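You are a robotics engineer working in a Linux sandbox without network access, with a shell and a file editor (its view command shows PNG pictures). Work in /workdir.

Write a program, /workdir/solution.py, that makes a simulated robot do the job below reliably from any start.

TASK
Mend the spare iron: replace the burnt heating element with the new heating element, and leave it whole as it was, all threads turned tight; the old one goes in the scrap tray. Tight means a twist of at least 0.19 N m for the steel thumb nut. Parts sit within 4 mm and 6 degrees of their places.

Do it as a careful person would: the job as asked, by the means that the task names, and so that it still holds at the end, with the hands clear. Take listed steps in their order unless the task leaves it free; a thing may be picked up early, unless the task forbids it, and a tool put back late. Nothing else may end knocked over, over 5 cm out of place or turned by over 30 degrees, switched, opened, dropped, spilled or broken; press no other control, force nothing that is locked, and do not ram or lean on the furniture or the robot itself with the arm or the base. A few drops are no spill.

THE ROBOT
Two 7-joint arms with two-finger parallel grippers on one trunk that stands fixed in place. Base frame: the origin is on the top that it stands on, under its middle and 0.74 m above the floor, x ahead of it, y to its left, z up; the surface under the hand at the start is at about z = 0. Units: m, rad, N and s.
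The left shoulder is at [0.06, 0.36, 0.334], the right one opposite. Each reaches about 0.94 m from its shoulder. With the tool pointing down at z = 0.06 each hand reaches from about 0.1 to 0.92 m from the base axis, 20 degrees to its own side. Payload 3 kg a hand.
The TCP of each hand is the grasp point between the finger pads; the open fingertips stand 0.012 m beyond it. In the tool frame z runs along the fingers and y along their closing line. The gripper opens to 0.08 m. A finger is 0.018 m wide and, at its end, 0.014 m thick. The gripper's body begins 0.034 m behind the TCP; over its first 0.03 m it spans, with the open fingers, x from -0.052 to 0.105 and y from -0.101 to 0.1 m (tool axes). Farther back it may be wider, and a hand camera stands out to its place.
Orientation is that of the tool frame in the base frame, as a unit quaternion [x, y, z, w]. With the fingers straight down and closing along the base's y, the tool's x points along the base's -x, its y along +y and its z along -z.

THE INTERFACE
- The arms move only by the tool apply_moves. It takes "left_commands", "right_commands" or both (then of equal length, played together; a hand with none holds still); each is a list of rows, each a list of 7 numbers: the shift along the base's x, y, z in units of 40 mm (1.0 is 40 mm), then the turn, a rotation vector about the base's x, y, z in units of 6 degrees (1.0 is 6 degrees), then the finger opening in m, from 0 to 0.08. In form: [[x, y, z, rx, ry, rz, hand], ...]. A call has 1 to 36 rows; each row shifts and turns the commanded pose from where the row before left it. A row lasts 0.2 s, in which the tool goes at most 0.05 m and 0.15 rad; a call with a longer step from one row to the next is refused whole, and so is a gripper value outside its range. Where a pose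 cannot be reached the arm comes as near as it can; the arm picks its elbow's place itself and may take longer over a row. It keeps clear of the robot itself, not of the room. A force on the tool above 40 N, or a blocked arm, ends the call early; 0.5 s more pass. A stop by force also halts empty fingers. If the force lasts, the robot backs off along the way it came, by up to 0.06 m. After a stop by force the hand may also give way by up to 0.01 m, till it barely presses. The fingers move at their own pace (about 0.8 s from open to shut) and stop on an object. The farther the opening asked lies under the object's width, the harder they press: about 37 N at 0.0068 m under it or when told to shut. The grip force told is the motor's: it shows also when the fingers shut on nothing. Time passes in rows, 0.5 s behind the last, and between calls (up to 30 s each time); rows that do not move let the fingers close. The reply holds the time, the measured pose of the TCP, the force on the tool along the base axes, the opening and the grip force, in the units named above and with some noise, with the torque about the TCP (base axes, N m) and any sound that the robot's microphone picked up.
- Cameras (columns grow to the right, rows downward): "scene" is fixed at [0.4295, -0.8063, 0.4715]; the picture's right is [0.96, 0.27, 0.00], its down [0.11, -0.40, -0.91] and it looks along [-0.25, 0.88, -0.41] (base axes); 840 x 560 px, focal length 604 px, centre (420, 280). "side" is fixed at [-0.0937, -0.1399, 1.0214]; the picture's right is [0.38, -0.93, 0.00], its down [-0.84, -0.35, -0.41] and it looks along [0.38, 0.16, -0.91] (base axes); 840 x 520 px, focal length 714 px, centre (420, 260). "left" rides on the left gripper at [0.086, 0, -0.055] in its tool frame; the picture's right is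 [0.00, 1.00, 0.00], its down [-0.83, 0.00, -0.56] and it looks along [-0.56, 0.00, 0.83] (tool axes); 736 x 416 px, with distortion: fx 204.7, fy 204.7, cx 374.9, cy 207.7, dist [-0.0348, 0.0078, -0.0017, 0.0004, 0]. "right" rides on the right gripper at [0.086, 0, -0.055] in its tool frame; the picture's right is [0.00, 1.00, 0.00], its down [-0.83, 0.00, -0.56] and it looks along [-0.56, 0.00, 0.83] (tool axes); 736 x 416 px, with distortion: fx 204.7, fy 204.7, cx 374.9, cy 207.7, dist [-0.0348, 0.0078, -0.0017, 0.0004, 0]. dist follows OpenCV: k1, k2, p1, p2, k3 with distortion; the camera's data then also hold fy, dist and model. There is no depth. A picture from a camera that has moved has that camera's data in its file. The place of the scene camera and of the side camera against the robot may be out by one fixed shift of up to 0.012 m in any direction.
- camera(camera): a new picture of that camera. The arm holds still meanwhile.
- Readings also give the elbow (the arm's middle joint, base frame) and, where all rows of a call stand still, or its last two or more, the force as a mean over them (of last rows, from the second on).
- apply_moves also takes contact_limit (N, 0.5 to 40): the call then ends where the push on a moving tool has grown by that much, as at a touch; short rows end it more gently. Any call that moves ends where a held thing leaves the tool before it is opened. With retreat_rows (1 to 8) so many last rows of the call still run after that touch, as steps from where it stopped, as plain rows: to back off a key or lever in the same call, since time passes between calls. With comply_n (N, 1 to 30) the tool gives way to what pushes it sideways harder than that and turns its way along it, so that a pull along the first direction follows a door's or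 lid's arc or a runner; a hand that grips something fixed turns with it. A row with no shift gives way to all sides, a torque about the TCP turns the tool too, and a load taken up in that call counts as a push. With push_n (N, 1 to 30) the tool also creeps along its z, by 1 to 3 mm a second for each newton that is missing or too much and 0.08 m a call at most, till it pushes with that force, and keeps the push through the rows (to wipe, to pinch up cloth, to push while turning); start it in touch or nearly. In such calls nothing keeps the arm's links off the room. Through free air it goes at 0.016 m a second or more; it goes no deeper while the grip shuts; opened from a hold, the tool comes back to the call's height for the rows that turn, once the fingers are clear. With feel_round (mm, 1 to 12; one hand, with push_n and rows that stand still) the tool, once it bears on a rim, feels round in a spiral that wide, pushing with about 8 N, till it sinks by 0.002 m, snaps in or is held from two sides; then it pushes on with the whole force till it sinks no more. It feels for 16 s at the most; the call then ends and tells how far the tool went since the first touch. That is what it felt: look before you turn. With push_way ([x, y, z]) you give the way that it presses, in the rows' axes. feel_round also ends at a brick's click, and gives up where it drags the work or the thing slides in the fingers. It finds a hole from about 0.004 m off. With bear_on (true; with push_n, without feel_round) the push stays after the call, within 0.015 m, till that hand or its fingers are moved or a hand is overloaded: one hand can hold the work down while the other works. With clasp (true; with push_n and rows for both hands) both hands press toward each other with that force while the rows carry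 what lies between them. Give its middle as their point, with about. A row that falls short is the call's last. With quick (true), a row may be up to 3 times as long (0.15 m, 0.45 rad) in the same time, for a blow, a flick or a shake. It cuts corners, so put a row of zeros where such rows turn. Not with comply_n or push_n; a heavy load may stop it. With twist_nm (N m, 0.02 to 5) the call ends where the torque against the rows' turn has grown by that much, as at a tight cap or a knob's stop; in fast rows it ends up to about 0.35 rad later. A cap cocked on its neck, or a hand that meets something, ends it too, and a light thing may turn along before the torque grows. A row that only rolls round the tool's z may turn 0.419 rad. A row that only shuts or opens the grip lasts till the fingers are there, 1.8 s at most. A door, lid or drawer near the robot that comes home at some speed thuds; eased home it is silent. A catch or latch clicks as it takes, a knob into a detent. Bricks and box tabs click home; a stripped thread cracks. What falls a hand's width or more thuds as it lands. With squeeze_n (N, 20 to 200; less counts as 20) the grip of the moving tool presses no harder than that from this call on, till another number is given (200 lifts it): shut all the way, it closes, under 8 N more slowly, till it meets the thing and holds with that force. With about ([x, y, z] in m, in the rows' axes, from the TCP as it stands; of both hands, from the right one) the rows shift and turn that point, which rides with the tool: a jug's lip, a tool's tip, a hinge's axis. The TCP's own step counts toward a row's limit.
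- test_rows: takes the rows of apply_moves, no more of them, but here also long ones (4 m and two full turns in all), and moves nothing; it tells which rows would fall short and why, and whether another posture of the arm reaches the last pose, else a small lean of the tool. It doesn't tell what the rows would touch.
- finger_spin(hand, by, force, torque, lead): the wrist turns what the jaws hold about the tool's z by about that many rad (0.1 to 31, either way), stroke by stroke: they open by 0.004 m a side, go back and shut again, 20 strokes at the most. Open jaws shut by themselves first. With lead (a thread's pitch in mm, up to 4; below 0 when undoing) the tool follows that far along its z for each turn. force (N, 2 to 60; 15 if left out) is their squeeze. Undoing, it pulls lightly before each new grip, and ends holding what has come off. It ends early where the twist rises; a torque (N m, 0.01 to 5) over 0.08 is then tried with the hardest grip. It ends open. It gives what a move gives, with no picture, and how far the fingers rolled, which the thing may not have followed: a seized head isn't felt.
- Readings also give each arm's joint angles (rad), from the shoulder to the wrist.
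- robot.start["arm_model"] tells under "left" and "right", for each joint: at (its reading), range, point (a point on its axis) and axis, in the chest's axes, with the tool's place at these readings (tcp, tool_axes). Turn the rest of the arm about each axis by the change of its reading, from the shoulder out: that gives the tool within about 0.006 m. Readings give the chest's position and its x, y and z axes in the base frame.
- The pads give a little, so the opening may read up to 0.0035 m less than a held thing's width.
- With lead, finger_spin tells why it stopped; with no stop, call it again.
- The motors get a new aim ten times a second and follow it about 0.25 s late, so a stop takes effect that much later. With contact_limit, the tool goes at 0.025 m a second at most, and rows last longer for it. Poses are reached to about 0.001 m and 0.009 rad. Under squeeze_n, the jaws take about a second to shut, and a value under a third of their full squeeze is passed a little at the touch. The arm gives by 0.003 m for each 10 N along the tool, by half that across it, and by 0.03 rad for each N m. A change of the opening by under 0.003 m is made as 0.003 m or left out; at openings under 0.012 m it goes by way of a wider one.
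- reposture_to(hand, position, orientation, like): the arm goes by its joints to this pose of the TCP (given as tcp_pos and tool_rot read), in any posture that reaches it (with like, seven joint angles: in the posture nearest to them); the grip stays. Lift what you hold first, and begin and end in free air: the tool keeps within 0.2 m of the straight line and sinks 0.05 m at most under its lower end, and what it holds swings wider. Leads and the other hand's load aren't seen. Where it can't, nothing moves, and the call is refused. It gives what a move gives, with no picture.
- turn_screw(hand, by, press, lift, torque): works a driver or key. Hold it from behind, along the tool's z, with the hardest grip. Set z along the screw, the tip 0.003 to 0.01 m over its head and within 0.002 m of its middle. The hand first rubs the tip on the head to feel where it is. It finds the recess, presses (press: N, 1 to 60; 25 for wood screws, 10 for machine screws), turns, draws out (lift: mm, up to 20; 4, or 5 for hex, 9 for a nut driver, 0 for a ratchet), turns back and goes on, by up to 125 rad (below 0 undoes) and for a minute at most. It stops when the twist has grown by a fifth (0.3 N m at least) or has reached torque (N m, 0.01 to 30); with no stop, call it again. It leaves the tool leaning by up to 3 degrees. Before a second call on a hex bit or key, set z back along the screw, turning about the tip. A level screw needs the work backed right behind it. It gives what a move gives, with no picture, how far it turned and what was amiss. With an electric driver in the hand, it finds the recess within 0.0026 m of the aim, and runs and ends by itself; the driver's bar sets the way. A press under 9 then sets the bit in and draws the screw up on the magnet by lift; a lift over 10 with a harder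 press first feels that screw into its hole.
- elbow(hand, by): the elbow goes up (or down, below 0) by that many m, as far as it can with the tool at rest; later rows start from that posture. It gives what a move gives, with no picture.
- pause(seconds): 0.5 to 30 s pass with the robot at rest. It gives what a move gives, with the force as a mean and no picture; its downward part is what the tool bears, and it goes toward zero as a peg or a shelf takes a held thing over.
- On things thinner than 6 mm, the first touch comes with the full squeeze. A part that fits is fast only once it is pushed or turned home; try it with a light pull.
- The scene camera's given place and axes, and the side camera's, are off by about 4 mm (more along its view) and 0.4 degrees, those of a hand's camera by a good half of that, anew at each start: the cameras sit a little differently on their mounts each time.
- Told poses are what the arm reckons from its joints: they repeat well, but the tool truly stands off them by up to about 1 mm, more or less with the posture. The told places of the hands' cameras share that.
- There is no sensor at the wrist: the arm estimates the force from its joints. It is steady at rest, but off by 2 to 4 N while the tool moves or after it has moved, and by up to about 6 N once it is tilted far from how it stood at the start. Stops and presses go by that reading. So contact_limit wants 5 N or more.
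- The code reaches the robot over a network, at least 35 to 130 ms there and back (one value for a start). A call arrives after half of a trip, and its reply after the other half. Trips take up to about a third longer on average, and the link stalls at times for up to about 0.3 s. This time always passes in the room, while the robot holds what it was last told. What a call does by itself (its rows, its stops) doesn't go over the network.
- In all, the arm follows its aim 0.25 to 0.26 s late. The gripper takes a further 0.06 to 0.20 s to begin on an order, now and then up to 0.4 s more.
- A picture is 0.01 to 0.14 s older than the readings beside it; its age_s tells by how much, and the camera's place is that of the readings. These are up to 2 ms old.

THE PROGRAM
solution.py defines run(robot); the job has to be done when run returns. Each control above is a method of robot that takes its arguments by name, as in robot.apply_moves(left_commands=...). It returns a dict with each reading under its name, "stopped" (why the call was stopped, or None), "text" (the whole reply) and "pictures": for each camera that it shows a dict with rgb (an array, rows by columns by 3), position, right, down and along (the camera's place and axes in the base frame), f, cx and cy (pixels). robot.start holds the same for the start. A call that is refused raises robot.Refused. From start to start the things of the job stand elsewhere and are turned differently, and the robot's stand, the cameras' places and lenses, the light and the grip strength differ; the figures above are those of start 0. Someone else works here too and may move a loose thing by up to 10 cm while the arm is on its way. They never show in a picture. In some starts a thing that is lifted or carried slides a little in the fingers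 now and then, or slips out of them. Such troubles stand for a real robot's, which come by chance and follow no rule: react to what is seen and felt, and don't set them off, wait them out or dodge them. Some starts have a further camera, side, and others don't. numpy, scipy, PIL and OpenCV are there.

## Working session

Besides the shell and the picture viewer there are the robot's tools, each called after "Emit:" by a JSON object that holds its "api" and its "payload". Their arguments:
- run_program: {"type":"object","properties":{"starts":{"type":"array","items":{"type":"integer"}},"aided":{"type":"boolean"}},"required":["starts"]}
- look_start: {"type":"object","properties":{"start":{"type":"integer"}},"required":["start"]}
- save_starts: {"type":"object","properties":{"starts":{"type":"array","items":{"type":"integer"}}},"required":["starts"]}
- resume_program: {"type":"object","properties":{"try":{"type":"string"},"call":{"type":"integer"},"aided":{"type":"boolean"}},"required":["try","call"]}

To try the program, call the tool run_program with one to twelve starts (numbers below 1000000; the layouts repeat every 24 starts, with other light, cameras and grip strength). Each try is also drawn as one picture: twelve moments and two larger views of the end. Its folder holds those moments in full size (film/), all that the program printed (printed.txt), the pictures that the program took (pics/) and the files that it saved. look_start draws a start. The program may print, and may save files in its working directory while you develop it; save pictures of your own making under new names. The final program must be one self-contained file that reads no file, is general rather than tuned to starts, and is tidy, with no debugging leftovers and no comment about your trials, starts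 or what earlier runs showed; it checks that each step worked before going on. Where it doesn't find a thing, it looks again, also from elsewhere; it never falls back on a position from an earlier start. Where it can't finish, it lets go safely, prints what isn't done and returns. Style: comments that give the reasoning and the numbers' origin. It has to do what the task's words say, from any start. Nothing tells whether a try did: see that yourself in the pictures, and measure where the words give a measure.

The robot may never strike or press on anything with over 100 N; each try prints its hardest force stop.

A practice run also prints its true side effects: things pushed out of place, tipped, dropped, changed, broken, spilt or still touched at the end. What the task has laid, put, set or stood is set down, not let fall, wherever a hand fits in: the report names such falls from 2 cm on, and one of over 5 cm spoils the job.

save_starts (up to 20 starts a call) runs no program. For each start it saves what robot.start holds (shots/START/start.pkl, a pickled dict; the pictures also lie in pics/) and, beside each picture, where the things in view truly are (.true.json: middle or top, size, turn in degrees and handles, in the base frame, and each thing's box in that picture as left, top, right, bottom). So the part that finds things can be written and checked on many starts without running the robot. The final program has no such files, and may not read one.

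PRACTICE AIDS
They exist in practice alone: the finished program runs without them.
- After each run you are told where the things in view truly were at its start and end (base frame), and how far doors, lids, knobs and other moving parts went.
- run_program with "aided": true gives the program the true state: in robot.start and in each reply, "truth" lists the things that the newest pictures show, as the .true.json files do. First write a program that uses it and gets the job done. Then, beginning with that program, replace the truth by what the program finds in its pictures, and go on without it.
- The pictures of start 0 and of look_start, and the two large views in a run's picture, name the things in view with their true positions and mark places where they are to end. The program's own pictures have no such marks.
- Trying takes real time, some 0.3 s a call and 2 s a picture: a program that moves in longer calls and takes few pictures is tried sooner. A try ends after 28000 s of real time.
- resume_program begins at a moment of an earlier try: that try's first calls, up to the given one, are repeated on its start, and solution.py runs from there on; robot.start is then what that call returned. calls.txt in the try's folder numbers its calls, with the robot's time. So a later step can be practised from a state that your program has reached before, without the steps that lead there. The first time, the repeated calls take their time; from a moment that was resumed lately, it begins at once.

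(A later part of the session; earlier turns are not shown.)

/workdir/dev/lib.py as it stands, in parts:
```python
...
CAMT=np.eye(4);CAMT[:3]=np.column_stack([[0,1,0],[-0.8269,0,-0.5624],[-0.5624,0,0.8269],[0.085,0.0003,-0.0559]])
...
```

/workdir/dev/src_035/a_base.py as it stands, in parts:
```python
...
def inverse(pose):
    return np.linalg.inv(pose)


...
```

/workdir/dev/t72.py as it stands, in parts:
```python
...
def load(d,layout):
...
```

Emit:
{"api": "run_program", "payload": {"starts": [140,141,142,143,144,145,146,147,148,149,150,151]}}

```text
start 140: the program ran to its end; ended at 2126 s after 655 calls; force stops 0; side effects: none; picture: runs/035_start140/film.png
truly, at the start (base frame, m): heating element middle [0.274, -0.383, 0.017], turned 155.0 degrees; iron cover middle [0.285, -0.097, 0.044], turned -90.0 degrees; iron handle middle [0.285, -0.091, 0.089], turned -90.0 degrees; steel thumb nut middle [0.285, -0.042, 0.134], turned -90.0 degrees; steel thumb nut middle [0.285, -0.14, 0.134], turned -90.0 degrees; scrap top [0.368, 0.173, 0.004], turned -94.0 degrees; spare iron leaflet middle [0.573, -0.126, 0.133], turned -87.0 degrees; scrap tray middle [0.368, 0.173, 0.015], turned -94.0 degrees; spare iron sole middle [0.285, -0.1, 0.074], turned -90.0 degrees; spare part board middle [0.365, -0.36, 0.004], turned -90.0 degrees; repair mat middle [0.285, -0.1, 0.008], turned -90.0 degrees; olive t-shirt middle [0.422, -0.596, 0.049], its own corners (two of the hem, then the upper outer ends) [[0.44, -0.675, 0.006], [0.411, -0.58, 0.005], [0.531, -0.667, 0.017], [0.366, -0.66, 0.005]], the middle of its top edge [0.46, -0.513, 0.011], 11% lying open
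truly, at the end (base frame, m): heating element middle [0.283, -0.087, 0.029], turned -90.0 degrees; iron cover middle [0.283, -0.097, 0.044], turned -90.0 degrees; iron handle middle [0.283, -0.091, 0.089], turned -90.0 degrees; steel thumb nut middle [0.284, -0.042, 0.134], turned -41.0 degrees; steel thumb nut middle [0.284, -0.14, 0.134], turned 18.0 degrees; burnt heating element middle [0.367, 0.16, 0.015], turned -94.0 degrees; scrap top [0.368, 0.173, 0.004], turned -94.0 degrees; olive t-shirt middle [0.422, -0.596, 0.049], its own corners (two of the hem, then the upper outer ends) [[0.44, -0.675, 0.006], [0.411, -0.58, 0.005], [0.531, -0.667, 0.017], [0.366, -0.66, 0.005]], the middle of its top edge [0.46, -0.513, 0.011], 11% lying open; tee tub middle [0.44, -0.595, 0.04], turned -90.0 degrees; pressing cloth middle [0.217, -0.613, 0.023], its own corners [[0.17, -0.691, 0.026], [0.27, -0.686, 0.01], [0.263, -0.539, 0.03], [0.129, -0.554, 0.029]], 31% lying open; cloth dish middle [0.22, -0.62, 0.013], turned -90.0 degrees; spare part board middle [0.365, -0.36, 0.004], turned -90.0 degrees
truly, parts that move: door lever turns from 0 (shut) to 40 (open) degrees: -0 at the start, -0 to -0 on the way, -0 at the end

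start 141: the program ran to its end; ended at 2221 s after 730 calls; force stops 0; side effects: none; picture: runs/035_start141/film.png
truly, at the start (base frame, m): heating element middle [0.238, -0.253, 0.019], turned -178.0 degrees; iron cover middle [0.235, -0.047, 0.044], turned -90.0 degrees; iron handle middle [0.235, -0.041, 0.089], turned -90.0 degrees; steel thumb nut middle [0.235, 0.008, 0.134], turned -90.0 degrees; steel thumb nut middle [0.235, -0.09, 0.134], turned -90.0 degrees; scrap top [0.273, 0.218, 0.004], turned -82.0 degrees; spare iron leaflet middle [0.51, -0.067, 0.133], turned -86.0 degrees; spare iron sole middle [0.235, -0.05, 0.074], turned -90.0 degrees; scrap tray middle [0.273, 0.218, 0.015], turned -82.0 degrees; repair mat middle [0.235, -0.05, 0.008], turned -90.0 degrees; spare part board middle [0.32, -0.3, 0.004], turned -86.0 degrees
truly, at the end (base frame, m): heating element middle [0.233, -0.034, 0.029], turned -90.0 degrees; iron cover middle [0.234, -0.043, 0.044], turned -89.0 degrees; iron handle middle [0.234, -0.037, 0.089], turned -90.0 degrees; steel thumb nut middle [0.233, 0.012, 0.134], turned -156.0 degrees; steel thumb nut middle [0.234, -0.086, 0.134], turned 21.0 degrees; burnt heating element middle [0.287, 0.207, 0.015], turned -82.0 degrees; scrap top [0.273, 0.218, 0.004], turned -82.0 degrees; olive t-shirt middle [0.372, -0.546, 0.049], its own corners (two of the hem, then the upper outer ends) [[0.39, -0.625, 0.006], [0.361, -0.53, 0.005], [0.481, -0.617, 0.017], [0.316, -0.61, 0.005]], the middle of its top edge [0.41, -0.463, 0.011], 11% lying open; tee tub middle [0.39, -0.545, 0.04], turned -90.0 degrees; pressing cloth middle [0.167, -0.563, 0.023], its own corners [[0.12, -0.641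, 0.026], [0.22, -0.636, 0.01], [0.213, -0.489, 0.03], [0.079, -0.504, 0.029]], 31% lying open; cloth dish middle [0.17, -0.57, 0.013], turned -90.0 degrees; spare part board middle [0.32, -0.3, 0.004], turned -86.0 degrees

start 142: the program ran to its end; ended at 2646 s after 758 calls; force stops 0; side effects: none; picture: runs/035_start142/film.png
truly, at the start (base frame, m): heating element middle [0.357, -0.408, 0.019], turned 156.0 degrees; iron cover middle [0.285, -0.097, 0.044], turned -90.0 degrees; iron handle middle [0.285, -0.091, 0.089], turned -90.0 degrees; steel thumb nut middle [0.285, -0.042, 0.134], turned -90.0 degrees; steel thumb nut middle [0.285, -0.14, 0.134], turned -90.0 degrees; scrap top [0.347, 0.203, 0.004], turned -84.0 degrees; spare iron leaflet middle [0.573, -0.166, 0.133], turned -87.0 degrees; spare part board middle [0.36, -0.365, 0.004], turned -82.0 degrees; scrap tray middle [0.347, 0.203, 0.015], turned -84.0 degrees; olive t-shirt middle [0.423, -0.596, 0.049], its own corners (two of the hem, then the upper outer ends) [[0.44, -0.675, 0.006], [0.411, -0.58, 0.005], [0.531, -0.667, 0.017], [0.367, -0.66, 0.005]], the middle of its top edge [0.46, -0.513, 0.011], 11% lying open; spare iron sole middle [0.285, -0.1, 0.074], turned -90.0 degrees; tee tub middle [0.44, -0.595, 0.04], turned -90.0 degrees; repair mat middle [0.285, -0.1, 0.008], turned -90.0 degrees
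truly, at the end (base frame, m): heating element middle [0.283, -0.087, 0.029], turned -92.0 degrees; iron cover middle [0.283, -0.097, 0.044], turned -92.0 degrees; iron handle middle [0.283, -0.091, 0.089], turned -92.0 degrees; steel thumb nut middle [0.286, -0.042, 0.134], turned 69.0 degrees; steel thumb nut middle [0.282, -0.14, 0.134], turned 95.0 degrees; burnt heating element middle [0.349, 0.19, 0.015], turned -84.0 degrees; scrap top [0.347, 0.203, 0.004], turned -84.0 degrees; olive t-shirt middle [0.423, -0.596, 0.049], its own corners (two of the hem, then the upper outer ends) [[0.44, -0.675, 0.006], [0.411, -0.58, 0.005], [0.531, -0.667, 0.017], [0.367, -0.66, 0.005]], the middle of its top edge [0.46, -0.513, 0.011], 11% lying open; tee tub middle [0.44, -0.595, 0.04], turned -90.0 degrees; pressing cloth middle [0.218, -0.613, 0.023], its own corners [[0.171, -0.691, 0.026], [0.27, -0.686, 0.01], [0.263, -0.538, 0.03], [0.129, -0.554, 0.029]], 31% lying open; cloth dish middle [0.22, -0.62, 0.013], turned -90.0 degrees; spare part board middle [0.36, -0.365, 0.004], turned -82.0 degrees
truly, parts that move: door lever turns from 0 (shut) to 40 (open) degrees: -0 at the start, -0 to -0 on the way, -0 at the end

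start 143: the program ran to its end; ended at 1970 s after 613 calls; force stops 0; side effects: none; picture: runs/035_start143/film.png
truly, at the start (base frame, m): heating element middle [0.273, -0.323, 0.019], turned -165.0 degrees; iron cover middle [0.285, -0.097, 0.044], turned -90.0 degrees; iron handle middle [0.285, -0.091, 0.089], turned -90.0 degrees; steel thumb nut middle [0.285, -0.042, 0.134], turned -90.0 degrees; steel thumb nut middle [0.285, -0.14, 0.134], turned -90.0 degrees; scrap top [0.342, 0.197, 0.004], turned -101.0 degrees; spare iron leaflet middle [0.558, -0.096, 0.133], turned -93.0 degrees; scrap tray middle [0.342, 0.197, 0.015], turned -101.0 degrees; olive t-shirt middle [0.423, -0.596, 0.049], its own corners (two of the hem, then the upper outer ends) [[0.44, -0.675, 0.006], [0.411, -0.58, 0.005], [0.531, -0.667, 0.017], [0.367, -0.66, 0.005]], the middle of its top edge [0.46, -0.513, 0.011], 11% lying open; spare part board middle [0.327, -0.367, 0.004], turned -97.0 degrees; tee tub middle [0.44, -0.595, 0.04], turned -90.0 degrees; spare iron sole middle [0.285, -0.1, 0.074], turned -90.0 degrees
truly, at the end (base frame, m): heating element middle [0.282, -0.088, 0.029], turned -91.0 degrees; iron cover middle [0.283, -0.097, 0.044], turned -90.0 degrees; iron handle middle [0.283, -0.092, 0.089], turned -90.0 degrees; steel thumb nut middle [0.283, -0.042, 0.134], turned 175.0 degrees; steel thumb nut middle [0.283, -0.14, 0.134], turned 18.0 degrees; burnt heating element middle [0.34, 0.184, 0.015], turned -101.0 degrees; scrap top [0.342, 0.197, 0.004], turned -101.0 degrees; olive t-shirt middle [0.423, -0.596, 0.049], its own corners (two of the hem, then the upper outer ends) [[0.44, -0.675, 0.006], [0.411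, -0.58, 0.005], [0.531, -0.667, 0.017], [0.367, -0.66, 0.005]], the middle of its top edge [0.46, -0.513, 0.011], 11% lying open; tee tub middle [0.44, -0.595, 0.04], turned -90.0 degrees; pressing cloth middle [0.218, -0.613, 0.023], its own corners [[0.171, -0.691, 0.026], [0.27, -0.686, 0.01], [0.263, -0.538, 0.03], [0.129, -0.554, 0.029]], 31% lying open; cloth dish middle [0.22, -0.62, 0.013], turned -90.0 degrees; spare part board middle [0.327, -0.367, 0.004], turned -97.0 degrees
truly, parts that move: door lever turns from 0 (shut) to 40 (open) degrees: -0 at the start, -0 to -0 on the way, -0 at the end

start 144: the program ran to its end; ended at 2201 s after 717 calls; force stops 0; side effects: none; picture: runs/035_start144/film.png
truly, at the start (base frame, m): heating element middle [0.257, -0.294, 0.019], turned 140.0 degrees; iron cover middle [0.235, -0.047, 0.044], turned -90.0 degrees; iron handle middle [0.235, -0.041, 0.089], turned -90.0 degrees; steel thumb nut middle [0.235, 0.008, 0.134], turned -90.0 degrees; steel thumb nut middle [0.235, -0.09, 0.134], turned -90.0 degrees; scrap top [0.274, 0.247, 0.004], turned -108.0 degrees; spare iron leaflet middle [0.516, -0.062, 0.133], turned -89.0 degrees; spare part board middle [0.291, -0.321, 0.004], turned -92.0 degrees; scrap tray middle [0.274, 0.247, 0.015], turned -108.0 degrees; olive t-shirt middle [0.372, -0.546, 0.049], its own corners (two of the hem, then the upper outer ends) [[0.39, -0.625, 0.006], [0.361, -0.53, 0.005], [0.481, -0.617, 0.017], [0.316, -0.61, 0.005]], the middle of its top edge [0.41, -0.463, 0.011], 11% lying open; tee tub middle [0.39, -0.545, 0.04], turned -90.0 degrees; spare iron sole middle [0.235, -0.05, 0.074], turned -90.0 degrees
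truly, at the end (base frame, m): heating element middle [0.233, -0.035, 0.029], turned -91.0 degrees; iron cover middle [0.233, -0.044, 0.044], turned -91.0 degrees; iron handle middle [0.234, -0.039, 0.089], turned -91.0 degrees; steel thumb nut middle [0.234, 0.011, 0.134], turned 100.0 degrees; steel thumb nut middle [0.233, -0.087, 0.134], turned 21.0 degrees; burnt heating element middle [0.271, 0.235, 0.015], turned -108.0 degrees; scrap top [0.274, 0.247, 0.004], turned -108.0 degrees; olive t-shirt middle [0.372, -0.546, 0.049], its own corners (two of the hem, then the upper outer ends) [[0.39, -0.625, 0.006], [0.361, -0.53, 0.005], [0.481, -0.617, 0.017], [0.316, -0.61, 0.005]], the middle of its top edge [0.41, -0.463, 0.011], 11% lying open; tee tub middle [0.39, -0.545, 0.04], turned -90.0 degrees; pressing cloth middle [0.167, -0.563, 0.023], its own corners [[0.12, -0.641, 0.026], [0.22, -0.636, 0.01], [0.213, -0.489, 0.03], [0.079, -0.504, 0.029]], 31% lying open; cloth dish middle [0.17, -0.57, 0.013], turned -90.0 degrees; spare part board middle [0.291, -0.321, 0.004], turned -92.0 degrees

start 145: the program ran to its end; ended at 2072 s after 607 calls; force stops 0; side effects: none; picture: runs/035_start145/film.png
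truly, at the start (base frame, m): heating element middle [0.334, -0.34, 0.019], turned -74.0 degrees; iron cover middle [0.235, -0.097, 0.044], turned -90.0 degrees; iron handle middle [0.235, -0.091, 0.089], turned -90.0 degrees; steel thumb nut middle [0.235, -0.042, 0.134], turned -90.0 degrees; steel thumb nut middle [0.235, -0.14, 0.134], turned -90.0 degrees; scrap top [0.246, 0.166, 0.004], turned -86.0 degrees; spare iron leaflet middle [0.527, -0.103, 0.133], turned -90.0 degrees; spare part board middle [0.302, -0.354, 0.004], turned -87.0 degrees; olive t-shirt middle [0.373, -0.596, 0.049], its own corners (two of the hem, then the upper outer ends) [[0.39, -0.675, 0.006], [0.361, -0.58, 0.005], [0.481, -0.667, 0.017], [0.317, -0.66, 0.005]], the middle of its top edge [0.41, -0.513, 0.011], 11% lying open; spare iron sole middle [0.235, -0.1, 0.074], turned -90.0 degrees; tee tub middle [0.39, -0.595, 0.04], turned -90.0 degrees; repair mat middle [0.235, -0.1, 0.008], turned -90.0 degrees; scrap tray middle [0.246, 0.166, 0.015], turned -86.0 degrees; pressing cloth middle [0.168, -0.613, 0.023], its own corners [[0.121, -0.691, 0.026], [0.22, -0.686, 0.01], [0.213, -0.539, 0.03], [0.079, -0.554, 0.029]], 31% lying open
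truly, at the end (base frame, m): heating element middle [0.234, -0.089, 0.029], turned -90.0 degrees; iron cover middle [0.234, -0.097, 0.044], turned -90.0 degrees; iron handle middle [0.234, -0.091, 0.089], turned -90.0 degrees; steel thumb nut middle [0.234, -0.043, 0.134], turned 19.0 degrees; steel thumb nut middle [0.234, -0.141, 0.134], turned 20.0 degrees; burnt heating element middle [0.265, 0.147, 0.015], turned -87.0 degrees; scrap top [0.246, 0.166, 0.004], turned -86.0 degrees; olive t-shirt middle [0.373, -0.596, 0.049], its own corners (two of the hem, then the upper outer ends) [[0.39, -0.675, 0.006], [0.361, -0.58, 0.005], [0.481, -0.667, 0.017], [0.317, -0.66, 0.005]], the middle of its top edge [0.41, -0.513, 0.011], 11% lying open; tee tub middle [0.39, -0.595, 0.04], turned -90.0 degrees; pressing cloth middle [0.168, -0.613, 0.023], its own corners [[0.121, -0.691, 0.026], [0.22, -0.686, 0.01], [0.213, -0.539, 0.03], [0.079, -0.554, 0.029]], 31% lying open; cloth dish middle [0.17, -0.62, 0.013], turned -90.0 degrees; spare part board middle [0.302, -0.354, 0.004], turned -87.0 degrees; door lever middle [0.672, 0.712, 0.281], turned to -0.0 degrees (shut 0.0, open 40.0)
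truly, parts that move: door lever turns from 0 (shut) to 40 (open) degrees: -0 at the start, -0 to -0 on the way, -0 at the end

start 146: the program ran to its end; ended at 2371 s after 698 calls; force stops 0; side effects: none; picture: runs/035_start146/film.png
truly, at the start (base frame, m): heating element middle [0.346, -0.301, 0.019], turned 67.0 degrees; iron cover middle [0.285, -0.047, 0.044], turned -90.0 degrees; iron handle middle [0.285, -0.041, 0.089], turned -90.0 degrees; steel thumb nut middle [0.285, 0.008, 0.134], turned -90.0 degrees; steel thumb nut middle [0.285, -0.09, 0.134], turned -90.0 degrees; scrap top [0.343, 0.261, 0.004], turned -111.0 degrees; spare iron leaflet middle [0.585, -0.05, 0.133], turned -90.0 degrees; spare part board middle [0.322, -0.309, 0.004], turned -98.0 degrees; olive t-shirt middle [0.422, -0.546, 0.049], its own corners (two of the hem, then the upper outer ends) [[0.44, -0.625, 0.006], [0.411, -0.53, 0.005], [0.531, -0.617, 0.017], [0.366, -0.61, 0.005]], the middle of its top edge [0.46, -0.463, 0.011], 11% lying open; scrap tray middle [0.343, 0.261, 0.015], turned -111.0 degrees; tee tub middle [0.44, -0.545, 0.04], turned -90.0 degrees
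truly, at the end (base frame, m): heating element middle [0.285, -0.035, 0.029], turned -89.0 degrees; iron cover middle [0.283, -0.043, 0.044], turned -90.0 degrees; iron handle middle [0.284, -0.037, 0.089], turned -90.0 degrees; steel thumb nut middle [0.284, 0.012, 0.134], turned -13.0 degrees; steel thumb nut middle [0.284, -0.086, 0.134], turned 5.0 degrees; burnt heating element middle [0.338, 0.248, 0.015], turned -111.0 degrees; scrap top [0.343, 0.261, 0.004], turned -111.0 degrees; olive t-shirt middle [0.422, -0.546, 0.049], its own corners (two of the hem, then the upper outer ends) [[0.44, -0.625, 0.006], [0.411, -0.53, 0.005], [0.531, -0.617, 0.017], [0.366, -0.61, 0.005]], the middle of its top edge [0.46, -0.463, 0.011], 11% lying open; tee tub middle [0.44, -0.545, 0.04], turned -90.0 degrees; pressing cloth middle [0.217, -0.563, 0.023], its own corners [[0.17, -0.641, 0.026], [0.27, -0.636, 0.01], [0.263, -0.489, 0.03], [0.129, -0.504, 0.029]], 31% lying open; cloth dish middle [0.22, -0.57, 0.013], turned -90.0 degrees; spare part board middle [0.322, -0.309, 0.004], turned -98.0 degrees
truly, parts that move: door lever turns from 0 (shut) to 40 (open) degrees: -0 at the start, -0 to -0 on the way, -0 at the end

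start 147: the program ran to its end; ended at 2274 s after 634 calls; force stops 0; side effects: none; picture: runs/035_start147/film.png
truly, at the start (base frame, m): heating element middle [0.251, -0.38, 0.019], turned -107.0 degrees; iron cover middle [0.235, -0.097, 0.044], turned -90.0 degrees; iron handle middle [0.235, -0.091, 0.089], turned -90.0 degrees; steel thumb nut middle [0.235, -0.042, 0.134], turned -90.0 degrees; steel thumb nut middle [0.235, -0.14, 0.134], turned -90.0 degrees; scrap top [0.29, 0.199, 0.004], turned -89.0 degrees; spare iron leaflet middle [0.527, -0.061, 0.133], turned -91.0 degrees; spare part board middle [0.31, -0.357, 0.004], turned -81.0 degrees; spare iron sole middle [0.235, -0.1, 0.074], turned -90.0 degrees; repair mat middle [0.235, -0.1, 0.008], turned -90.0 degrees; scrap tray middle [0.29, 0.199, 0.015], turned -89.0 degrees; olive t-shirt middle [0.372, -0.596, 0.049], its own corners (two of the hem, then the upper outer ends) [[0.39, -0.675, 0.006], [0.361, -0.58, 0.005], [0.481, -0.667, 0.017], [0.316, -0.66, 0.005]], the middle of its top edge [0.41, -0.513, 0.011], 11% lying open
truly, at the end (base frame, m): heating element middle [0.233, -0.089, 0.029], turned -91.0 degrees; iron cover middle [0.234, -0.098, 0.044], turned -91.0 degrees; iron handle middle [0.234, -0.092, 0.089], turned -91.0 degrees; steel thumb nut middle [0.235, -0.043, 0.134], turned 166.0 degrees; steel thumb nut middle [0.233, -0.141, 0.134], turned 58.0 degrees; burnt heating element middle [0.29, 0.185, 0.015], turned -89.0 degrees; scrap top [0.29, 0.199, 0.004], turned -89.0 degrees; olive t-shirt middle [0.372, -0.596, 0.049], its own corners (two of the hem, then the upper outer ends) [[0.39, -0.675, 0.006], [0.361, -0.58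, 0.005], [0.481, -0.667, 0.017], [0.316, -0.66, 0.005]], the middle of its top edge [0.41, -0.513, 0.011], 11% lying open; tee tub middle [0.39, -0.595, 0.04], turned -90.0 degrees; pressing cloth middle [0.167, -0.613, 0.023], its own corners [[0.12, -0.691, 0.026], [0.22, -0.686, 0.01], [0.213, -0.539, 0.03], [0.079, -0.554, 0.029]], 31% lying open; cloth dish middle [0.17, -0.62, 0.013], turned -90.0 degrees; spare part board middle [0.31, -0.357, 0.004], turned -81.0 degrees

start 148: the program ran to its end; ended at 3026 s after 880 calls; force stops 0; side effects: none; picture: runs/035_start148/film.png
truly, at the start (base frame, m): heating element middle [0.272, -0.273, 0.019], turned -160.0 degrees; iron cover middle [0.235, -0.047, 0.044], turned -90.0 degrees; iron handle middle [0.235, -0.041, 0.089], turned -90.0 degrees; steel thumb nut middle [0.235, 0.008, 0.134], turned -90.0 degrees; steel thumb nut middle [0.235, -0.09, 0.134], turned -90.0 degrees; scrap top [0.263, 0.222, 0.004], turned -85.0 degrees; spare iron leaflet middle [0.512, 0.009, 0.133], turned -85.0 degrees; spare iron sole middle [0.235, -0.05, 0.074], turned -90.0 degrees; spare part board middle [0.304, -0.317, 0.004], turned -89.0 degrees; scrap tray middle [0.263, 0.222, 0.015], turned -85.0 degrees; repair mat middle [0.235, -0.05, 0.008], turned -90.0 degrees; olive t-shirt middle [0.373, -0.546, 0.049], its own corners (two of the hem, then the upper outer ends) [[0.39, -0.625, 0.006], [0.361, -0.53, 0.005], [0.481, -0.617, 0.017], [0.317, -0.61, 0.005]], the middle of its top edge [0.41, -0.463, 0.011], 11% lying open
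truly, at the end (base frame, m): heating element middle [0.234, -0.035, 0.029], turned -92.0 degrees; iron cover middle [0.234, -0.044, 0.044], turned -93.0 degrees; iron handle middle [0.234, -0.038, 0.089], turned -92.0 degrees; steel thumb nut middle [0.236, 0.011, 0.134], turned -92.0 degrees; steel thumb nut middle [0.232, -0.087, 0.134], turned -128.0 degrees; burnt heating element middle [0.283, 0.205, 0.015], turned -85.0 degrees; scrap top [0.263, 0.222, 0.004], turned -85.0 degrees; olive t-shirt middle [0.373, -0.546, 0.049], its own corners (two of the hem, then the upper outer ends) [[0.39, -0.625, 0.006], [0.361, -0.53, 0.005], [0.481, -0.617, 0.017], [0.317, -0.61, 0.005]], the middle of its top edge [0.41, -0.463, 0.011], 11% lying open; tee tub middle [0.39, -0.545, 0.04], turned -90.0 degrees; pressing cloth middle [0.168, -0.563, 0.023], its own corners [[0.121, -0.641, 0.026], [0.22, -0.636, 0.01], [0.213, -0.489, 0.03], [0.079, -0.504, 0.029]], 31% lying open; cloth dish middle [0.17, -0.57, 0.013], turned -90.0 degrees; spare part board middle [0.304, -0.317, 0.004], turned -89.0 degrees; door lever middle [0.672, 0.762, 0.281], turned to -0.0 degrees (shut 0.0, open 40.0)
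truly, parts that move: door lever turns from 0 (shut) to 40 (open) degrees: -0 at the start, -0 to -0 on the way, -0 at the end

start 149: the program ran to its end; ended at 2221 s after 656 calls; force stops 0; side effects: none; picture: runs/035_start149/film.png
truly, at the start (base frame, m): heating element middle [0.352, -0.384, 0.019], turned -88.0 degrees; iron cover middle [0.335, -0.097, 0.044], turned -90.0 degrees; iron handle middle [0.335, -0.091, 0.089], turned -90.0 degrees; steel thumb nut middle [0.335, -0.042, 0.134], turned -90.0 degrees; steel thumb nut middle [0.335, -0.14, 0.134], turned -90.0 degrees; scrap top [0.396, 0.179, 0.004], turned -84.0 degrees; spare part board middle [0.399, -0.357, 0.004], turned -79.0 degrees; spare iron leaflet middle [0.597, -0.071, 0.133], turned -89.0 degrees; olive t-shirt middle [0.473, -0.596, 0.049], its own corners (two of the hem, then the upper outer ends) [[0.49, -0.675, 0.006], [0.461, -0.58, 0.005], [0.581, -0.667, 0.017], [0.417, -0.66, 0.005]], the middle of its top edge [0.51, -0.513, 0.011], 11% lying open; tee tub middle [0.49, -0.595, 0.04], turned -90.0 degrees; scrap tray middle [0.396, 0.179, 0.015], turned -84.0 degrees; spare iron sole middle [0.335, -0.1, 0.074], turned -90.0 degrees
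truly, at the end (base frame, m): heating element middle [0.334, -0.088, 0.029], turned -91.0 degrees; iron cover middle [0.335, -0.098, 0.044], turned -91.0 degrees; iron handle middle [0.334, -0.092, 0.089], turned -91.0 degrees; steel thumb nut middle [0.335, -0.043, 0.134], turned -52.0 degrees; steel thumb nut middle [0.334, -0.141, 0.134], turned 63.0 degrees; burnt heating element middle [0.398, 0.166, 0.015], turned -84.0 degrees; scrap top [0.396, 0.179, 0.004], turned -84.0 degrees; olive t-shirt middle [0.473, -0.596, 0.049], its own corners (two of the hem, then the upper outer ends) [[0.49, -0.675, 0.006], [0.461, -0.58, 0.005], [0.581, -0.667, 0.017], [0.417, -0.66, 0.005]], the middle of its top edge [0.51, -0.513, 0.011], 11% lying open; pressing cloth middle [0.268, -0.613, 0.023], its own corners [[0.221, -0.691, 0.026], [0.32, -0.686, 0.01], [0.313, -0.538, 0.03], [0.179, -0.554, 0.029]], 31% lying open; tee tub middle [0.49, -0.595, 0.04], turned -90.0 degrees; cloth dish middle [0.27, -0.62, 0.013], turned -90.0 degrees; spare part board middle [0.399, -0.357, 0.004], turned -79.0 degrees

start 150: the program ran to its end; ended at 2445 s after 710 calls; force stops 0; side effects: none; picture: runs/035_start150/film.png
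truly, at the start (base frame, m): heating element middle [0.331, -0.306, 0.016], turned -177.0 degrees; iron cover middle [0.335, -0.047, 0.044], turned -90.0 degrees; iron handle middle [0.335, -0.041, 0.089], turned -90.0 degrees; steel thumb nut middle [0.335, 0.008, 0.134], turned -90.0 degrees; steel thumb nut middle [0.335, -0.09, 0.134], turned -90.0 degrees; scrap top [0.381, 0.261, 0.004], turned -96.0 degrees; spare iron leaflet middle [0.605, -0.067, 0.133], turned -90.0 degrees; spare part board middle [0.425, -0.305, 0.004], turned -94.0 degrees; olive t-shirt middle [0.473, -0.546, 0.049], its own corners (two of the hem, then the upper outer ends) [[0.49, -0.625, 0.006], [0.461, -0.53, 0.005], [0.581, -0.617, 0.017], [0.417, -0.61, 0.005]], the middle of its top edge [0.51, -0.463, 0.011], 11% lying open; scrap tray middle [0.381, 0.261, 0.015], turned -96.0 degrees; tee tub middle [0.49, -0.545, 0.04], turned -90.0 degrees; spare iron sole middle [0.335, -0.05, 0.074], turned -90.0 degrees; repair mat middle [0.335, -0.05, 0.008], turned -90.0 degrees
truly, at the end (base frame, m): heating element middle [0.334, -0.037, 0.029], turned -92.0 degrees; iron cover middle [0.334, -0.046, 0.044], turned -93.0 degrees; iron handle middle [0.334, -0.04, 0.089], turned -92.0 degrees; steel thumb nut middle [0.336, 0.009, 0.134], turned -167.0 degrees; steel thumb nut middle [0.333, -0.089, 0.134], turned -57.0 degrees; burnt heating element middle [0.38, 0.249, 0.015], turned -96.0 degrees; scrap top [0.381, 0.261, 0.004], turned -96.0 degrees; olive t-shirt middle [0.473, -0.546, 0.049], its own corners (two of the hem, then the upper outer ends) [[0.49, -0.625, 0.006], [0.461, -0.53, 0.005], [0.581, -0.617, 0.017], [0.417, -0.61, 0.005]], the middle of its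 top edge [0.51, -0.463, 0.011], 11% lying open; pressing cloth middle [0.268, -0.563, 0.023], its own corners [[0.221, -0.641, 0.026], [0.32, -0.636, 0.01], [0.313, -0.488, 0.03], [0.179, -0.504, 0.029]], 31% lying open; tee tub middle [0.49, -0.545, 0.04], turned -90.0 degrees; cloth dish middle [0.27, -0.57, 0.013], turned -90.0 degrees; spare part board middle [0.425, -0.306, 0.004], turned -94.0 degrees

start 151: the program ran to its end; ended at 2448 s after 791 calls; force stops 0; side effects: none; picture: runs/035_start151/film.png
truly, at the start (base frame, m): heating element middle [0.226, -0.447, 0.019], turned -175.0 degrees; iron cover middle [0.235, -0.147, 0.044], turned -90.0 degrees; iron handle middle [0.235, -0.141, 0.089], turned -90.0 degrees; steel thumb nut middle [0.235, -0.092, 0.134], turned -90.0 degrees; steel thumb nut middle [0.235, -0.19, 0.134], turned -90.0 degrees; scrap top [0.347, 0.156, 0.004], turned -91.0 degrees; olive t-shirt middle [0.373, -0.646, 0.049], its own corners (two of the hem, then the upper outer ends) [[0.39, -0.725, 0.006], [0.361, -0.63, 0.005], [0.481, -0.717, 0.017], [0.317, -0.71, 0.005]], the middle of its top edge [0.41, -0.563, 0.011], 11% lying open; spare iron leaflet middle [0.505, -0.214, 0.133], turned -87.0 degrees; tee tub middle [0.39, -0.645, 0.04], turned -90.0 degrees; spare part board middle [0.253, -0.412, 0.004], turned -83.0 degrees; scrap tray middle [0.347, 0.156, 0.015], turned -91.0 degrees; spare iron sole middle [0.235, -0.15, 0.074], turned -90.0 degrees; pressing cloth middle [0.168, -0.663, 0.023], its own corners [[0.121, -0.741, 0.026], [0.22, -0.736, 0.01], [0.213, -0.589, 0.03], [0.079, -0.604, 0.029]], 31% lying open; repair mat middle [0.235, -0.15, 0.008], turned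 -90.0 degrees; cloth dish middle [0.17, -0.67, 0.013], turned -90.0 degrees
truly, at the end (base frame, m): heating element middle [0.235, -0.137, 0.029], turned -90.0 degrees; iron cover middle [0.235, -0.146, 0.044], turned -90.0 degrees; iron handle middle [0.235, -0.141, 0.089], turned -90.0 degrees; steel thumb nut middle [0.235, -0.091, 0.134], turned -88.0 degrees; steel thumb nut middle [0.235, -0.189, 0.134], turned -178.0 degrees; burnt heating element middle [0.348, 0.143, 0.015], turned -91.0 degrees; scrap top [0.347, 0.156, 0.004], turned -91.0 degrees; olive t-shirt middle [0.373, -0.646, 0.049], its own corners (two of the hem, then the upper outer ends) [[0.39, -0.725, 0.006], [0.361, -0.63, 0.005], [0.481, -0.717, 0.017], [0.317, -0.71, 0.005]], the middle of its top edge [0.41, -0.563, 0.011], 11% lying open; tee tub middle [0.39, -0.645, 0.04], turned -90.0 degrees; pressing cloth middle [0.168, -0.663, 0.023], its own corners [[0.121, -0.741, 0.026], [0.22, -0.736, 0.01], [0.213, -0.589, 0.03], [0.079, -0.604, 0.029]], 31% lying open; cloth dish middle [0.17, -0.67, 0.013], turned -90.0 degrees; spare part board middle [0.253, -0.412, 0.004], turned -83.0 degrees
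```

```bash
cd /workdir; cmp solution.py dev/final_035.py && echo same; for d in runs/035_*; do echo "$d printed: [$(cat $d/printed.txt | head -3)]"; done; grep -n finger_spin runs/035_start140/calls.txt | tail -3 | cut -c1-400; tail -3 runs/035_start148/calls.txt | cut -c1-300; cat dev/t72.py | head -30
```

```text
same
runs/035_start140 printed: []
runs/035_start141 printed: []
runs/035_start142 printed: []
runs/035_start143 printed: []
runs/035_start144 printed: []
runs/035_start145 printed: []
runs/035_start146 printed: []
runs/035_start147 printed: []
runs/035_start148 printed: []
runs/035_start149 printed: []
runs/035_start150 printed: []
runs/035_start151 printed: []
625:625 2055.6 s finger_spin
636:636 2082.7 s finger_spin
640:640 2100.8 s finger_spin
878 3019.6 s camera
879 3022.4 s apply_moves
880 3026.0 s reposture_to
import sys,glob,json,time
sys.path.insert(0,'/workdir/dev')
from lib import CAMT,COL
from geo import start,things
exec(''.join(open(f).read() for f in sorted(glob.glob('/workdir/src/[a-z]_*.py'))),globals())
s=open('/workdir/dev/lib.py').read();exec(s[s.index('def mkview'):],globals())
np.set_printoptions(precision=3,suppress=True,linewidth=200)
T=lambda t:pose_of((*t['centre'][:2],0))@turn(z=t['yaw']+90)
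def load(d,layout):
    fs=[f for f in sorted(glob.glob(d+'/pics/*.png'),key=lambda f:int(f.split('/')[-1].split('_')[0])) if '/000_' not in f]
    class Rb: pass
    Rb.start=start(layout);j=Job(Rb);j.arm=j.left;th=things(layout)
    def V(k,w=.03):
        c=json.load(open(fs[k-1][:-3]+'json'));c['rgb']=cv2.imread(fs[k-1])[:,:,::-1];return mkview(c,j.left.mount,w)
    j.mat.pose=pose_of(np.array([*th['iron cover']['centre'][:2],0])-[0,.003,0])
    for t in (j.sole,*j.nuts,j.handle,j.cover,j.burnt): t.pose=j.mat.pose@t.seat
    j.bench.pose=pose_of(j.mat.pose[:3,3]);j.round_views=lambda y:[V(k,.08) for k in (2,3,4)];j.calibrate();j.burnt.pose=j.sole.pose
    j.tray.pose=T(th['scrap tray']);j.leaflet.pose=T(th['spare iron leaflet']);j.new.pose=T(th['heating element'])@shift(z=0.008)@j.new.upright
    return j,V
def c113():
    j,V=load('/workdir/dev/data/033_113',17)
    n=j.nuts[0];n.pose=shift(.38,.115)@n.upright
    f=search([V(41),V(42)],[Thing(NUT,n.pose,FLAT)],.05,j.things(n));n.pose=f.pose
    return j,V
def close(j,part,views,sight):
    ways=[way for z in LEVELS for slack in (FLAT,LOOSE) for way in part.lyings(z,slack,sight)]
    fits=[search(views,way,0.012,j.things(part),tries=3) for way in ways+[[Thing(part.shape,part.pose,LOOSE)]]]
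    return sorted(fits,key=lambda t:-(t.match+0.03*(t.slack is FLAT)))
if __name__=='__main__':
    j,V=c113();n=j.nuts[1];print(j.mat.match,j.nuts[0].middle)
```

View /workdir/runs/035_start148/film.png

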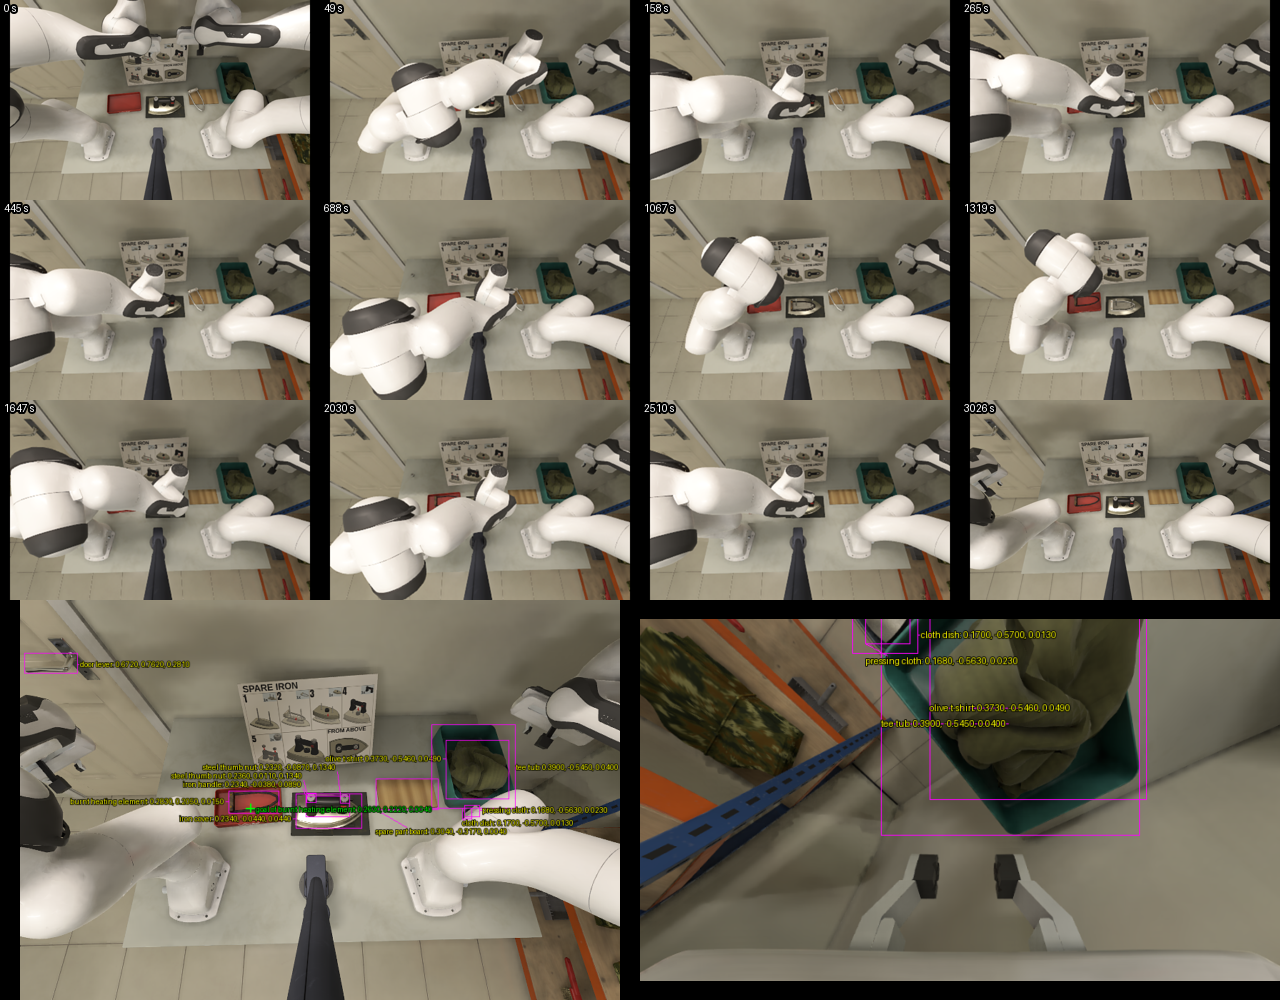

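```bash
cd /workdir/dev && cat sh.py; grep -n "CAMT" lib.py | head -3; cat > t81.py <<'E'
import sys,glob,json
sys.path.insert(0,'/workdir/dev')
from lib import *
def poses(d):
    fs=[f for f in sorted(glob.glob(d+'/pics/*.png'),key=lambda f:int(f.split('/')[-1].split('_')[0])) if '/000_' not in f]
    out=[]
    for f in fs:
        c=json.load(open(f[:-3]+'json'));P=np.eye(4);P[:3]=np.column_stack([c[k] for k in('right','down','along','position')])
        out.append((f,P@inverse(CAMT)))
    return out
if __name__=='__main__':
  for d in sorted(glob.glob('/workdir/runs/'+sys.argv[1]+'*')):
    ps=poses(d)
    print(d[-3:],len(ps),[(k+1,f.split('_')[-1][0],*(P[:2,3]*100).round().astype(int).tolist()) for k,(f,P) in enumerate(ps) if abs(P[2,3]-.24)<.002])
E
python3 t81.py 035
```

```text
# sh.py DIR first last [step] [cols] [scale]: sheet of the k-th camera calls' pictures (k from 1)
import sys,glob,json,cv2,numpy as np
d=sys.argv[1];fs=[f for f in sorted(glob.glob(d+'/pics/*.png'),key=lambda f:int(f.split('/')[-1].split('_')[0])) if '/000_' not in f]
ks=eval(sys.argv[2]);cols=int(sys.argv[3]) if len(sys.argv)>3 else 2;sc=float(sys.argv[4]) if len(sys.argv)>4 else 1
ims=[]
for k in ks:
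    im=cv2.imread(fs[k-1]);j=json.load(open(fs[k-1][:-3]+'json'))
    im=cv2.resize(im,None,fx=sc,fy=sc,interpolation=cv2.INTER_AREA)
    cv2.putText(im,f"{k} {np.round(j['position'],3).tolist()}",(3,14),0,.45,(0,255,255));ims.append(im)
while len(ims)%cols:ims.append(ims[0]*0)
cv2.imwrite('/workdir/dev/a.jpg',np.vstack([np.hstack(ims[r:r+cols]) for r in range(0,len(ims),cols)]),[1,88])
5:CAMT=np.eye(4);CAMT[:3]=np.column_stack([[0,1,0],[-0.8269,0,-0.5624],[-0.5624,0,0.8269],[0.085,0.0003,-0.0559]])
8:    v=View(c,mount,None); v.tool=v.told@inverse(CAMT)
140 153 [(151, 'l', 37, 17)]
141 159 [(157, 'l', 27, 14)]
142 179 [(77, 'l', 35, 20), (78, 'l', 35, 20), (79, 'l', 35, 20), (177, 'l', 35, 20)]
143 147 [(145, 'l', 34, 20)]
144 160 [(158, 'l', 27, 17)]
145 144 [(142, 'l', 25, 16)]
146 165 [(163, 'l', 34, 26)]
147 148 [(146, 'l', 29, 20)]
148 199 [(106, 'l', 26, 14), (107, 'l', 26, 14), (108, 'l', 26, 14), (197, 'l', 26, 14)]
149 158 [(156, 'l', 40, 18)]
150 173 [(171, 'l', 38, 26)]
151 177 [(96, 'l', 35, 16), (97, 'l', 35, 16), (98, 'l', 35, 16), (175, 'l', 35, 16)]
```

```bash
cd /workdir/dev && cat > t82.py <<'E'
from t81 import *
rows=[]
for n,k in ((142,77),(148,106),(151,96)):
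    ps=poses(f'/workdir/runs/035_start{n}')
    print(n,[(i+1,*(P[:3,3]*1000).round().astype(int).tolist()) for i,(f,P) in enumerate(ps) if k-6<=i<=k+(22 if n==148 else 9)])
    ims=[]
    for i in (k-2,k-1,k+2,k+4):
        im=cv2.resize(cv2.imread(ps[i-1][0]),None,fx=.55,fy=.55,interpolation=cv2.INTER_AREA);cv2.putText(im,f'{n}: {i}',(3,14),0,.5,(0,255,255));ims.append(im)
    rows.append(np.hstack(ims))
cv2.imwrite('a.jpg',np.vstack(rows))
E
python3 t82.py
```

```text
142 [(72, 302, -11, 67), (73, 301, -10, 86), (74, 283, -98, 190), (75, 283, -99, 190), (76, 510, 176, 100), (77, 346, 203, 240), (78, 346, 203, 240), (79, 346, 203, 240), (80, 515, 146, 137), (81, 585, 185, 137), (82, 587, 190, 99), (83, 586, 190, 49), (84, 586, 190, 99), (85, 282, -92, 209), (86, 282, -91, 209), (87, 282, -91, 168)]
148 [(101, 233, -40, 163), (102, 234, -49, 190), (103, 233, -49, 190), (104, 385, 399, 67), (105, 385, 399, 16), (106, 263, 143, 239), (107, 263, 143, 239), (108, 263, 143, 239), (109, 384, 400, 116), (110, 385, 400, 117), (111, 385, 400, 117), (112, 396, 402, 66), (113, 396, 403, 65), (114, 384, 401, 66), (115, 384, 401, 16), (116, 384, 400, 66), (117, 231, -89, 177), (118, 231, -89, 178), (119, 232, -89, 165), (120, 231, -89, 188), (121, 232, -90, 199), (122, 232, -90, 149), (123, 233, -89, 147), (124, 233, -90, 148), (125, 233, -89, 146), (126, 232, -90, 146), (127, 232, -90, 145), (128, 232, -90, 145), (129, 232, -91, 144)]
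151 [(91, 234, -141, 76), (92, 235, -140, 108), (93, 234, -150, 190), (94, 235, -150, 190), (95, 491, 328, 113), (96, 347, 155, 240), (97, 347, 155, 240), (98, 347, 155, 240), (99, 450, 270, 150), (100, 449, 271, 149), (101, 450, 271, 112), (102, 449, 272, 62), (103, 449, 272, 112), (104, 234, -139, 221), (105, 235, -139, 222), (106, 234, -140, 211)]
```

View /workdir/dev/a.jpg

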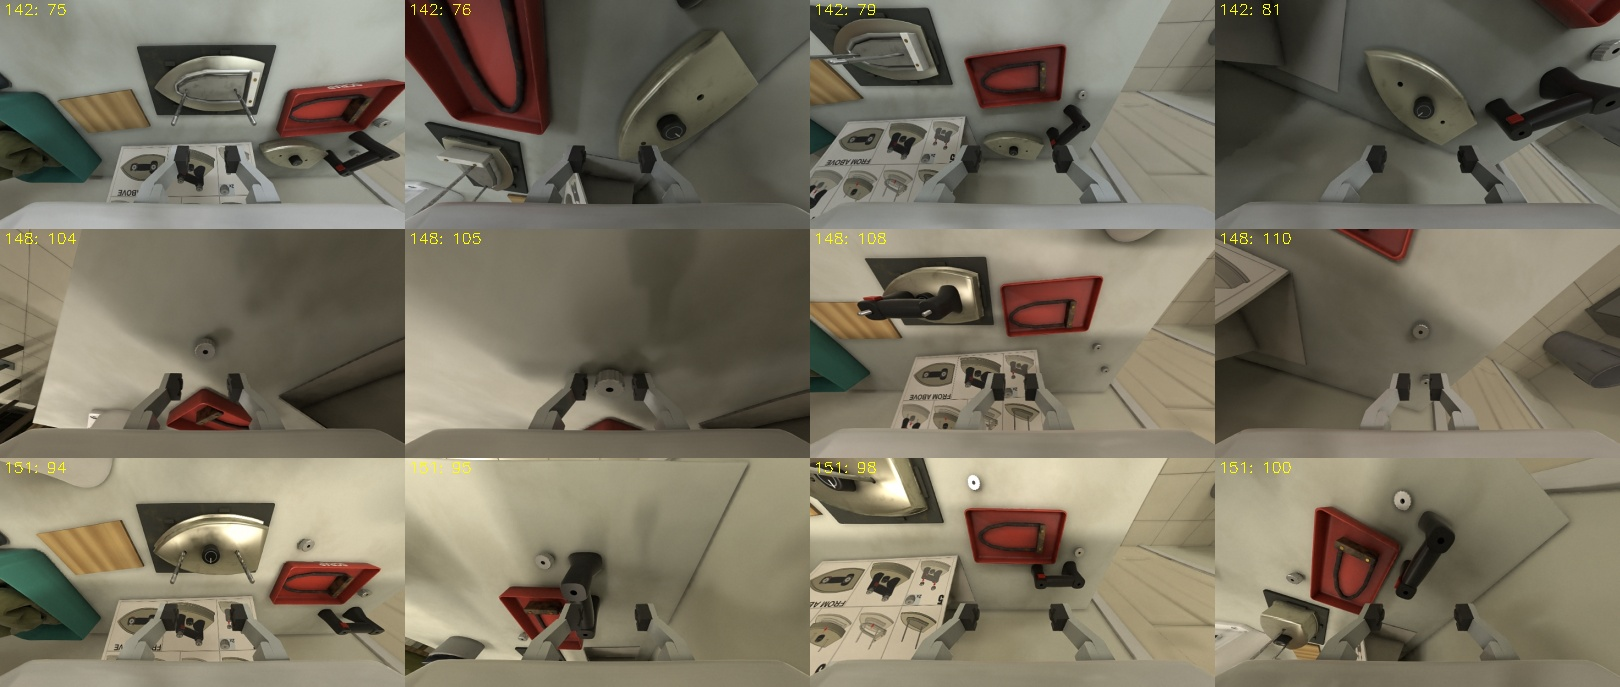

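```bash
cd /workdir/dev && cat > t83.py <<'E'
from t81 import *
ps=poses('/workdir/runs/035_start148')
print(' '.join(f"{i+1}:{P[0,3]*1000:.0f},{P[1,3]*1000:.0f},{P[2,3]*1000:.0f}" for i,(f,P) in enumerate(ps)))
for n in range(140,152):
    ps=poses(f'/workdir/runs/035_start{n}')
    c=[l.split() for l in open(f'/workdir/runs/035_start{n}/calls.txt') if l[0].isdigit()]
    ks=[int(x[0]) for x in c if 'finger_spin' in x];g=np.split(np.array(ks),np.flatnonzero(np.diff(ks)>7)+1)
    print(n,'right pics',sum('right' in f for f,P in ps),'strokes',[len(x) for x in g])
E
python3 t83.py
```

```text
1:300,1,270 2:235,-51,190 3:234,-50,190 4:236,-50,190 5:235,-51,259 6:235,-51,259 7:340,-220,220 8:349,-269,137 9:270,-188,137 10:235,8,193 11:234,8,143 12:235,8,143 13:235,9,143 14:235,8,144 15:235,8,144 16:234,8,145 17:234,8,144 18:235,8,146 19:235,8,146 20:235,9,146 21:234,9,147 22:235,8,148 23:234,9,147 24:234,8,148 25:234,8,149 26:233,9,149 27:235,8,149 28:233,8,179 29:490,475,67 30:490,474,57 31:234,-90,191 32:234,-90,143 33:234,-89,144 34:235,-90,144 35:234,-89,145 36:234,-89,145 37:234,-90,146 38:234,-90,145 39:233,-89,148 40:233,-89,146 41:232,-89,147 42:233,-89,149 43:233,-89,185 44:385,399,68 45:386,399,57 46:235,-40,164 47:233,-41,114 48:233,-40,221 49:371,475,113 50:370,474,112 51:234,-40,118 52:233,-40,67 53:233,-40,209 54:448,328,99 55:449,328,89 56:254,39,96 57:253,37,47 58:253,38,188 59:297,284,82 60:296,282,73 61:235,-50,189 62:234,-49,190 63:232,-49,188 64:233,-51,189 65:234,-50,189 66:349,-261,85 67:348,-262,37 68:348,-262,86 69:310,-231,78 70:310,-231,76 71:364,-264,125 72:333,-374,125 73:315,-231,86 74:314,-231,35 75:314,-231,85 76:253,38,187 77:254,38,187 78:254,38,66 79:254,38,85 80:233,-49,190 81:233,-50,189 82:448,328,100 83:448,327,50 84:447,328,99 85:233,-40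,209 86:233,-41,209 87:233,-41,168 88:233,-41,141 89:233,-41,77 90:234,-41,108 91:233,-50,190 92:233,-50,190 93:370,475,113 94:369,475,62 95:369,474,112 96:233,-40,221 97:233,-40,221 98:233,-40,211 99:233,-40,184 100:234,-40,121 101:233,-40,163 102:234,-49,190 103:233,-49,190 104:385,399,67 105:385,399,16 106:263,143,239 107:263,143,239 108:263,143,239 109:384,400,116 110:385,400,117 111:385,400,117 112:396,402,66 113:396,403,65 114:384,401,66 115:384,401,16 116:384,400,66 117:231,-89,177 118:231,-89,178 119:232,-89,165 120:231,-89,188 121:232,-90,199 122:232,-90,149 123:233,-89,147 124:233,-90,148 125:233,-89,146 126:232,-90,146 127:232,-90,145 128:232,-90,145 129:232,-91,144 130:232,-90,144 131:233,-90,143 132:233,-90,143 133:233,-90,141 134:232,-90,141 135:232,-90,142 136:232,-90,142 137:232,-90,143 138:232,-90,142 139:233,-90,141 140:232,-90,142 141:232,-90,143 142:232,-90,142 143:232,-90,143 144:232,-90,142 145:232,-90,182 146:232,-50,190 147:233,-49,190 148:490,474,67 149:489,474,17 150:489,474,66 151:235,8,178 152:234,8,179 153:235,7,166 154:234,8,189 155:235,7,198 156:235,7,148 157:235,8,147 158:235,8,147 159:235,8,147 160:234,8,147 161:234,9,145 162:234,8,145 163:235,9,145 164:235,9,144 165:235,9,144 166:235,10,143 167:236,9,143 168:234,10,143 169:235,10,143 170:235,9,142 171:235,10,142 172:234,10,142 173:235,10,141 174:235,10,143 175:235,11,142 176:234,11,142 177:234,11,142 178:234,11,143 179:235,11,141 180:234,11,142 181:235,11,141 182:234,11,142 183:235,12,182 184:231,-91,192 185:232,-87,142 186:231,-86,141 187:233,-87,141 188:233,-87,141 189:231,-87,143 190:232,-86,140 191:232,-86,142 192:232,-87,141 193:232,-86,142 194:232,-86,141 195:232,-86,142 196:231,-87,182 197:263,143,240 198:234,-50,190 199:234,-50,190
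140 right pics 17 strokes [20, 26, 21, 22, 2]
141 right pics 10 strokes [32, 20, 21, 27, 2]
142 right pics 26 strokes [22, 22, 21, 22, 23]
143 right pics 17 strokes [19, 20, 20, 21, 2]
144 right pics 17 strokes [32, 20, 21, 27, 2]
145 right pics 0 strokes [25, 20, 21, 23, 2]
146 right pics 10 strokes [31, 20, 26, 30, 2]
147 right pics 10 strokes [31, 21, 21, 23, 3]
148 right pics 10 strokes [35, 23, 34, 38, 10]
149 right pics 14 strokes [21, 26, 25, 23, 3]
150 right pics 10 strokes [20, 20, 21, 34, 12]
151 right pics 17 strokes [19, 42, 39, 21, 2]
```

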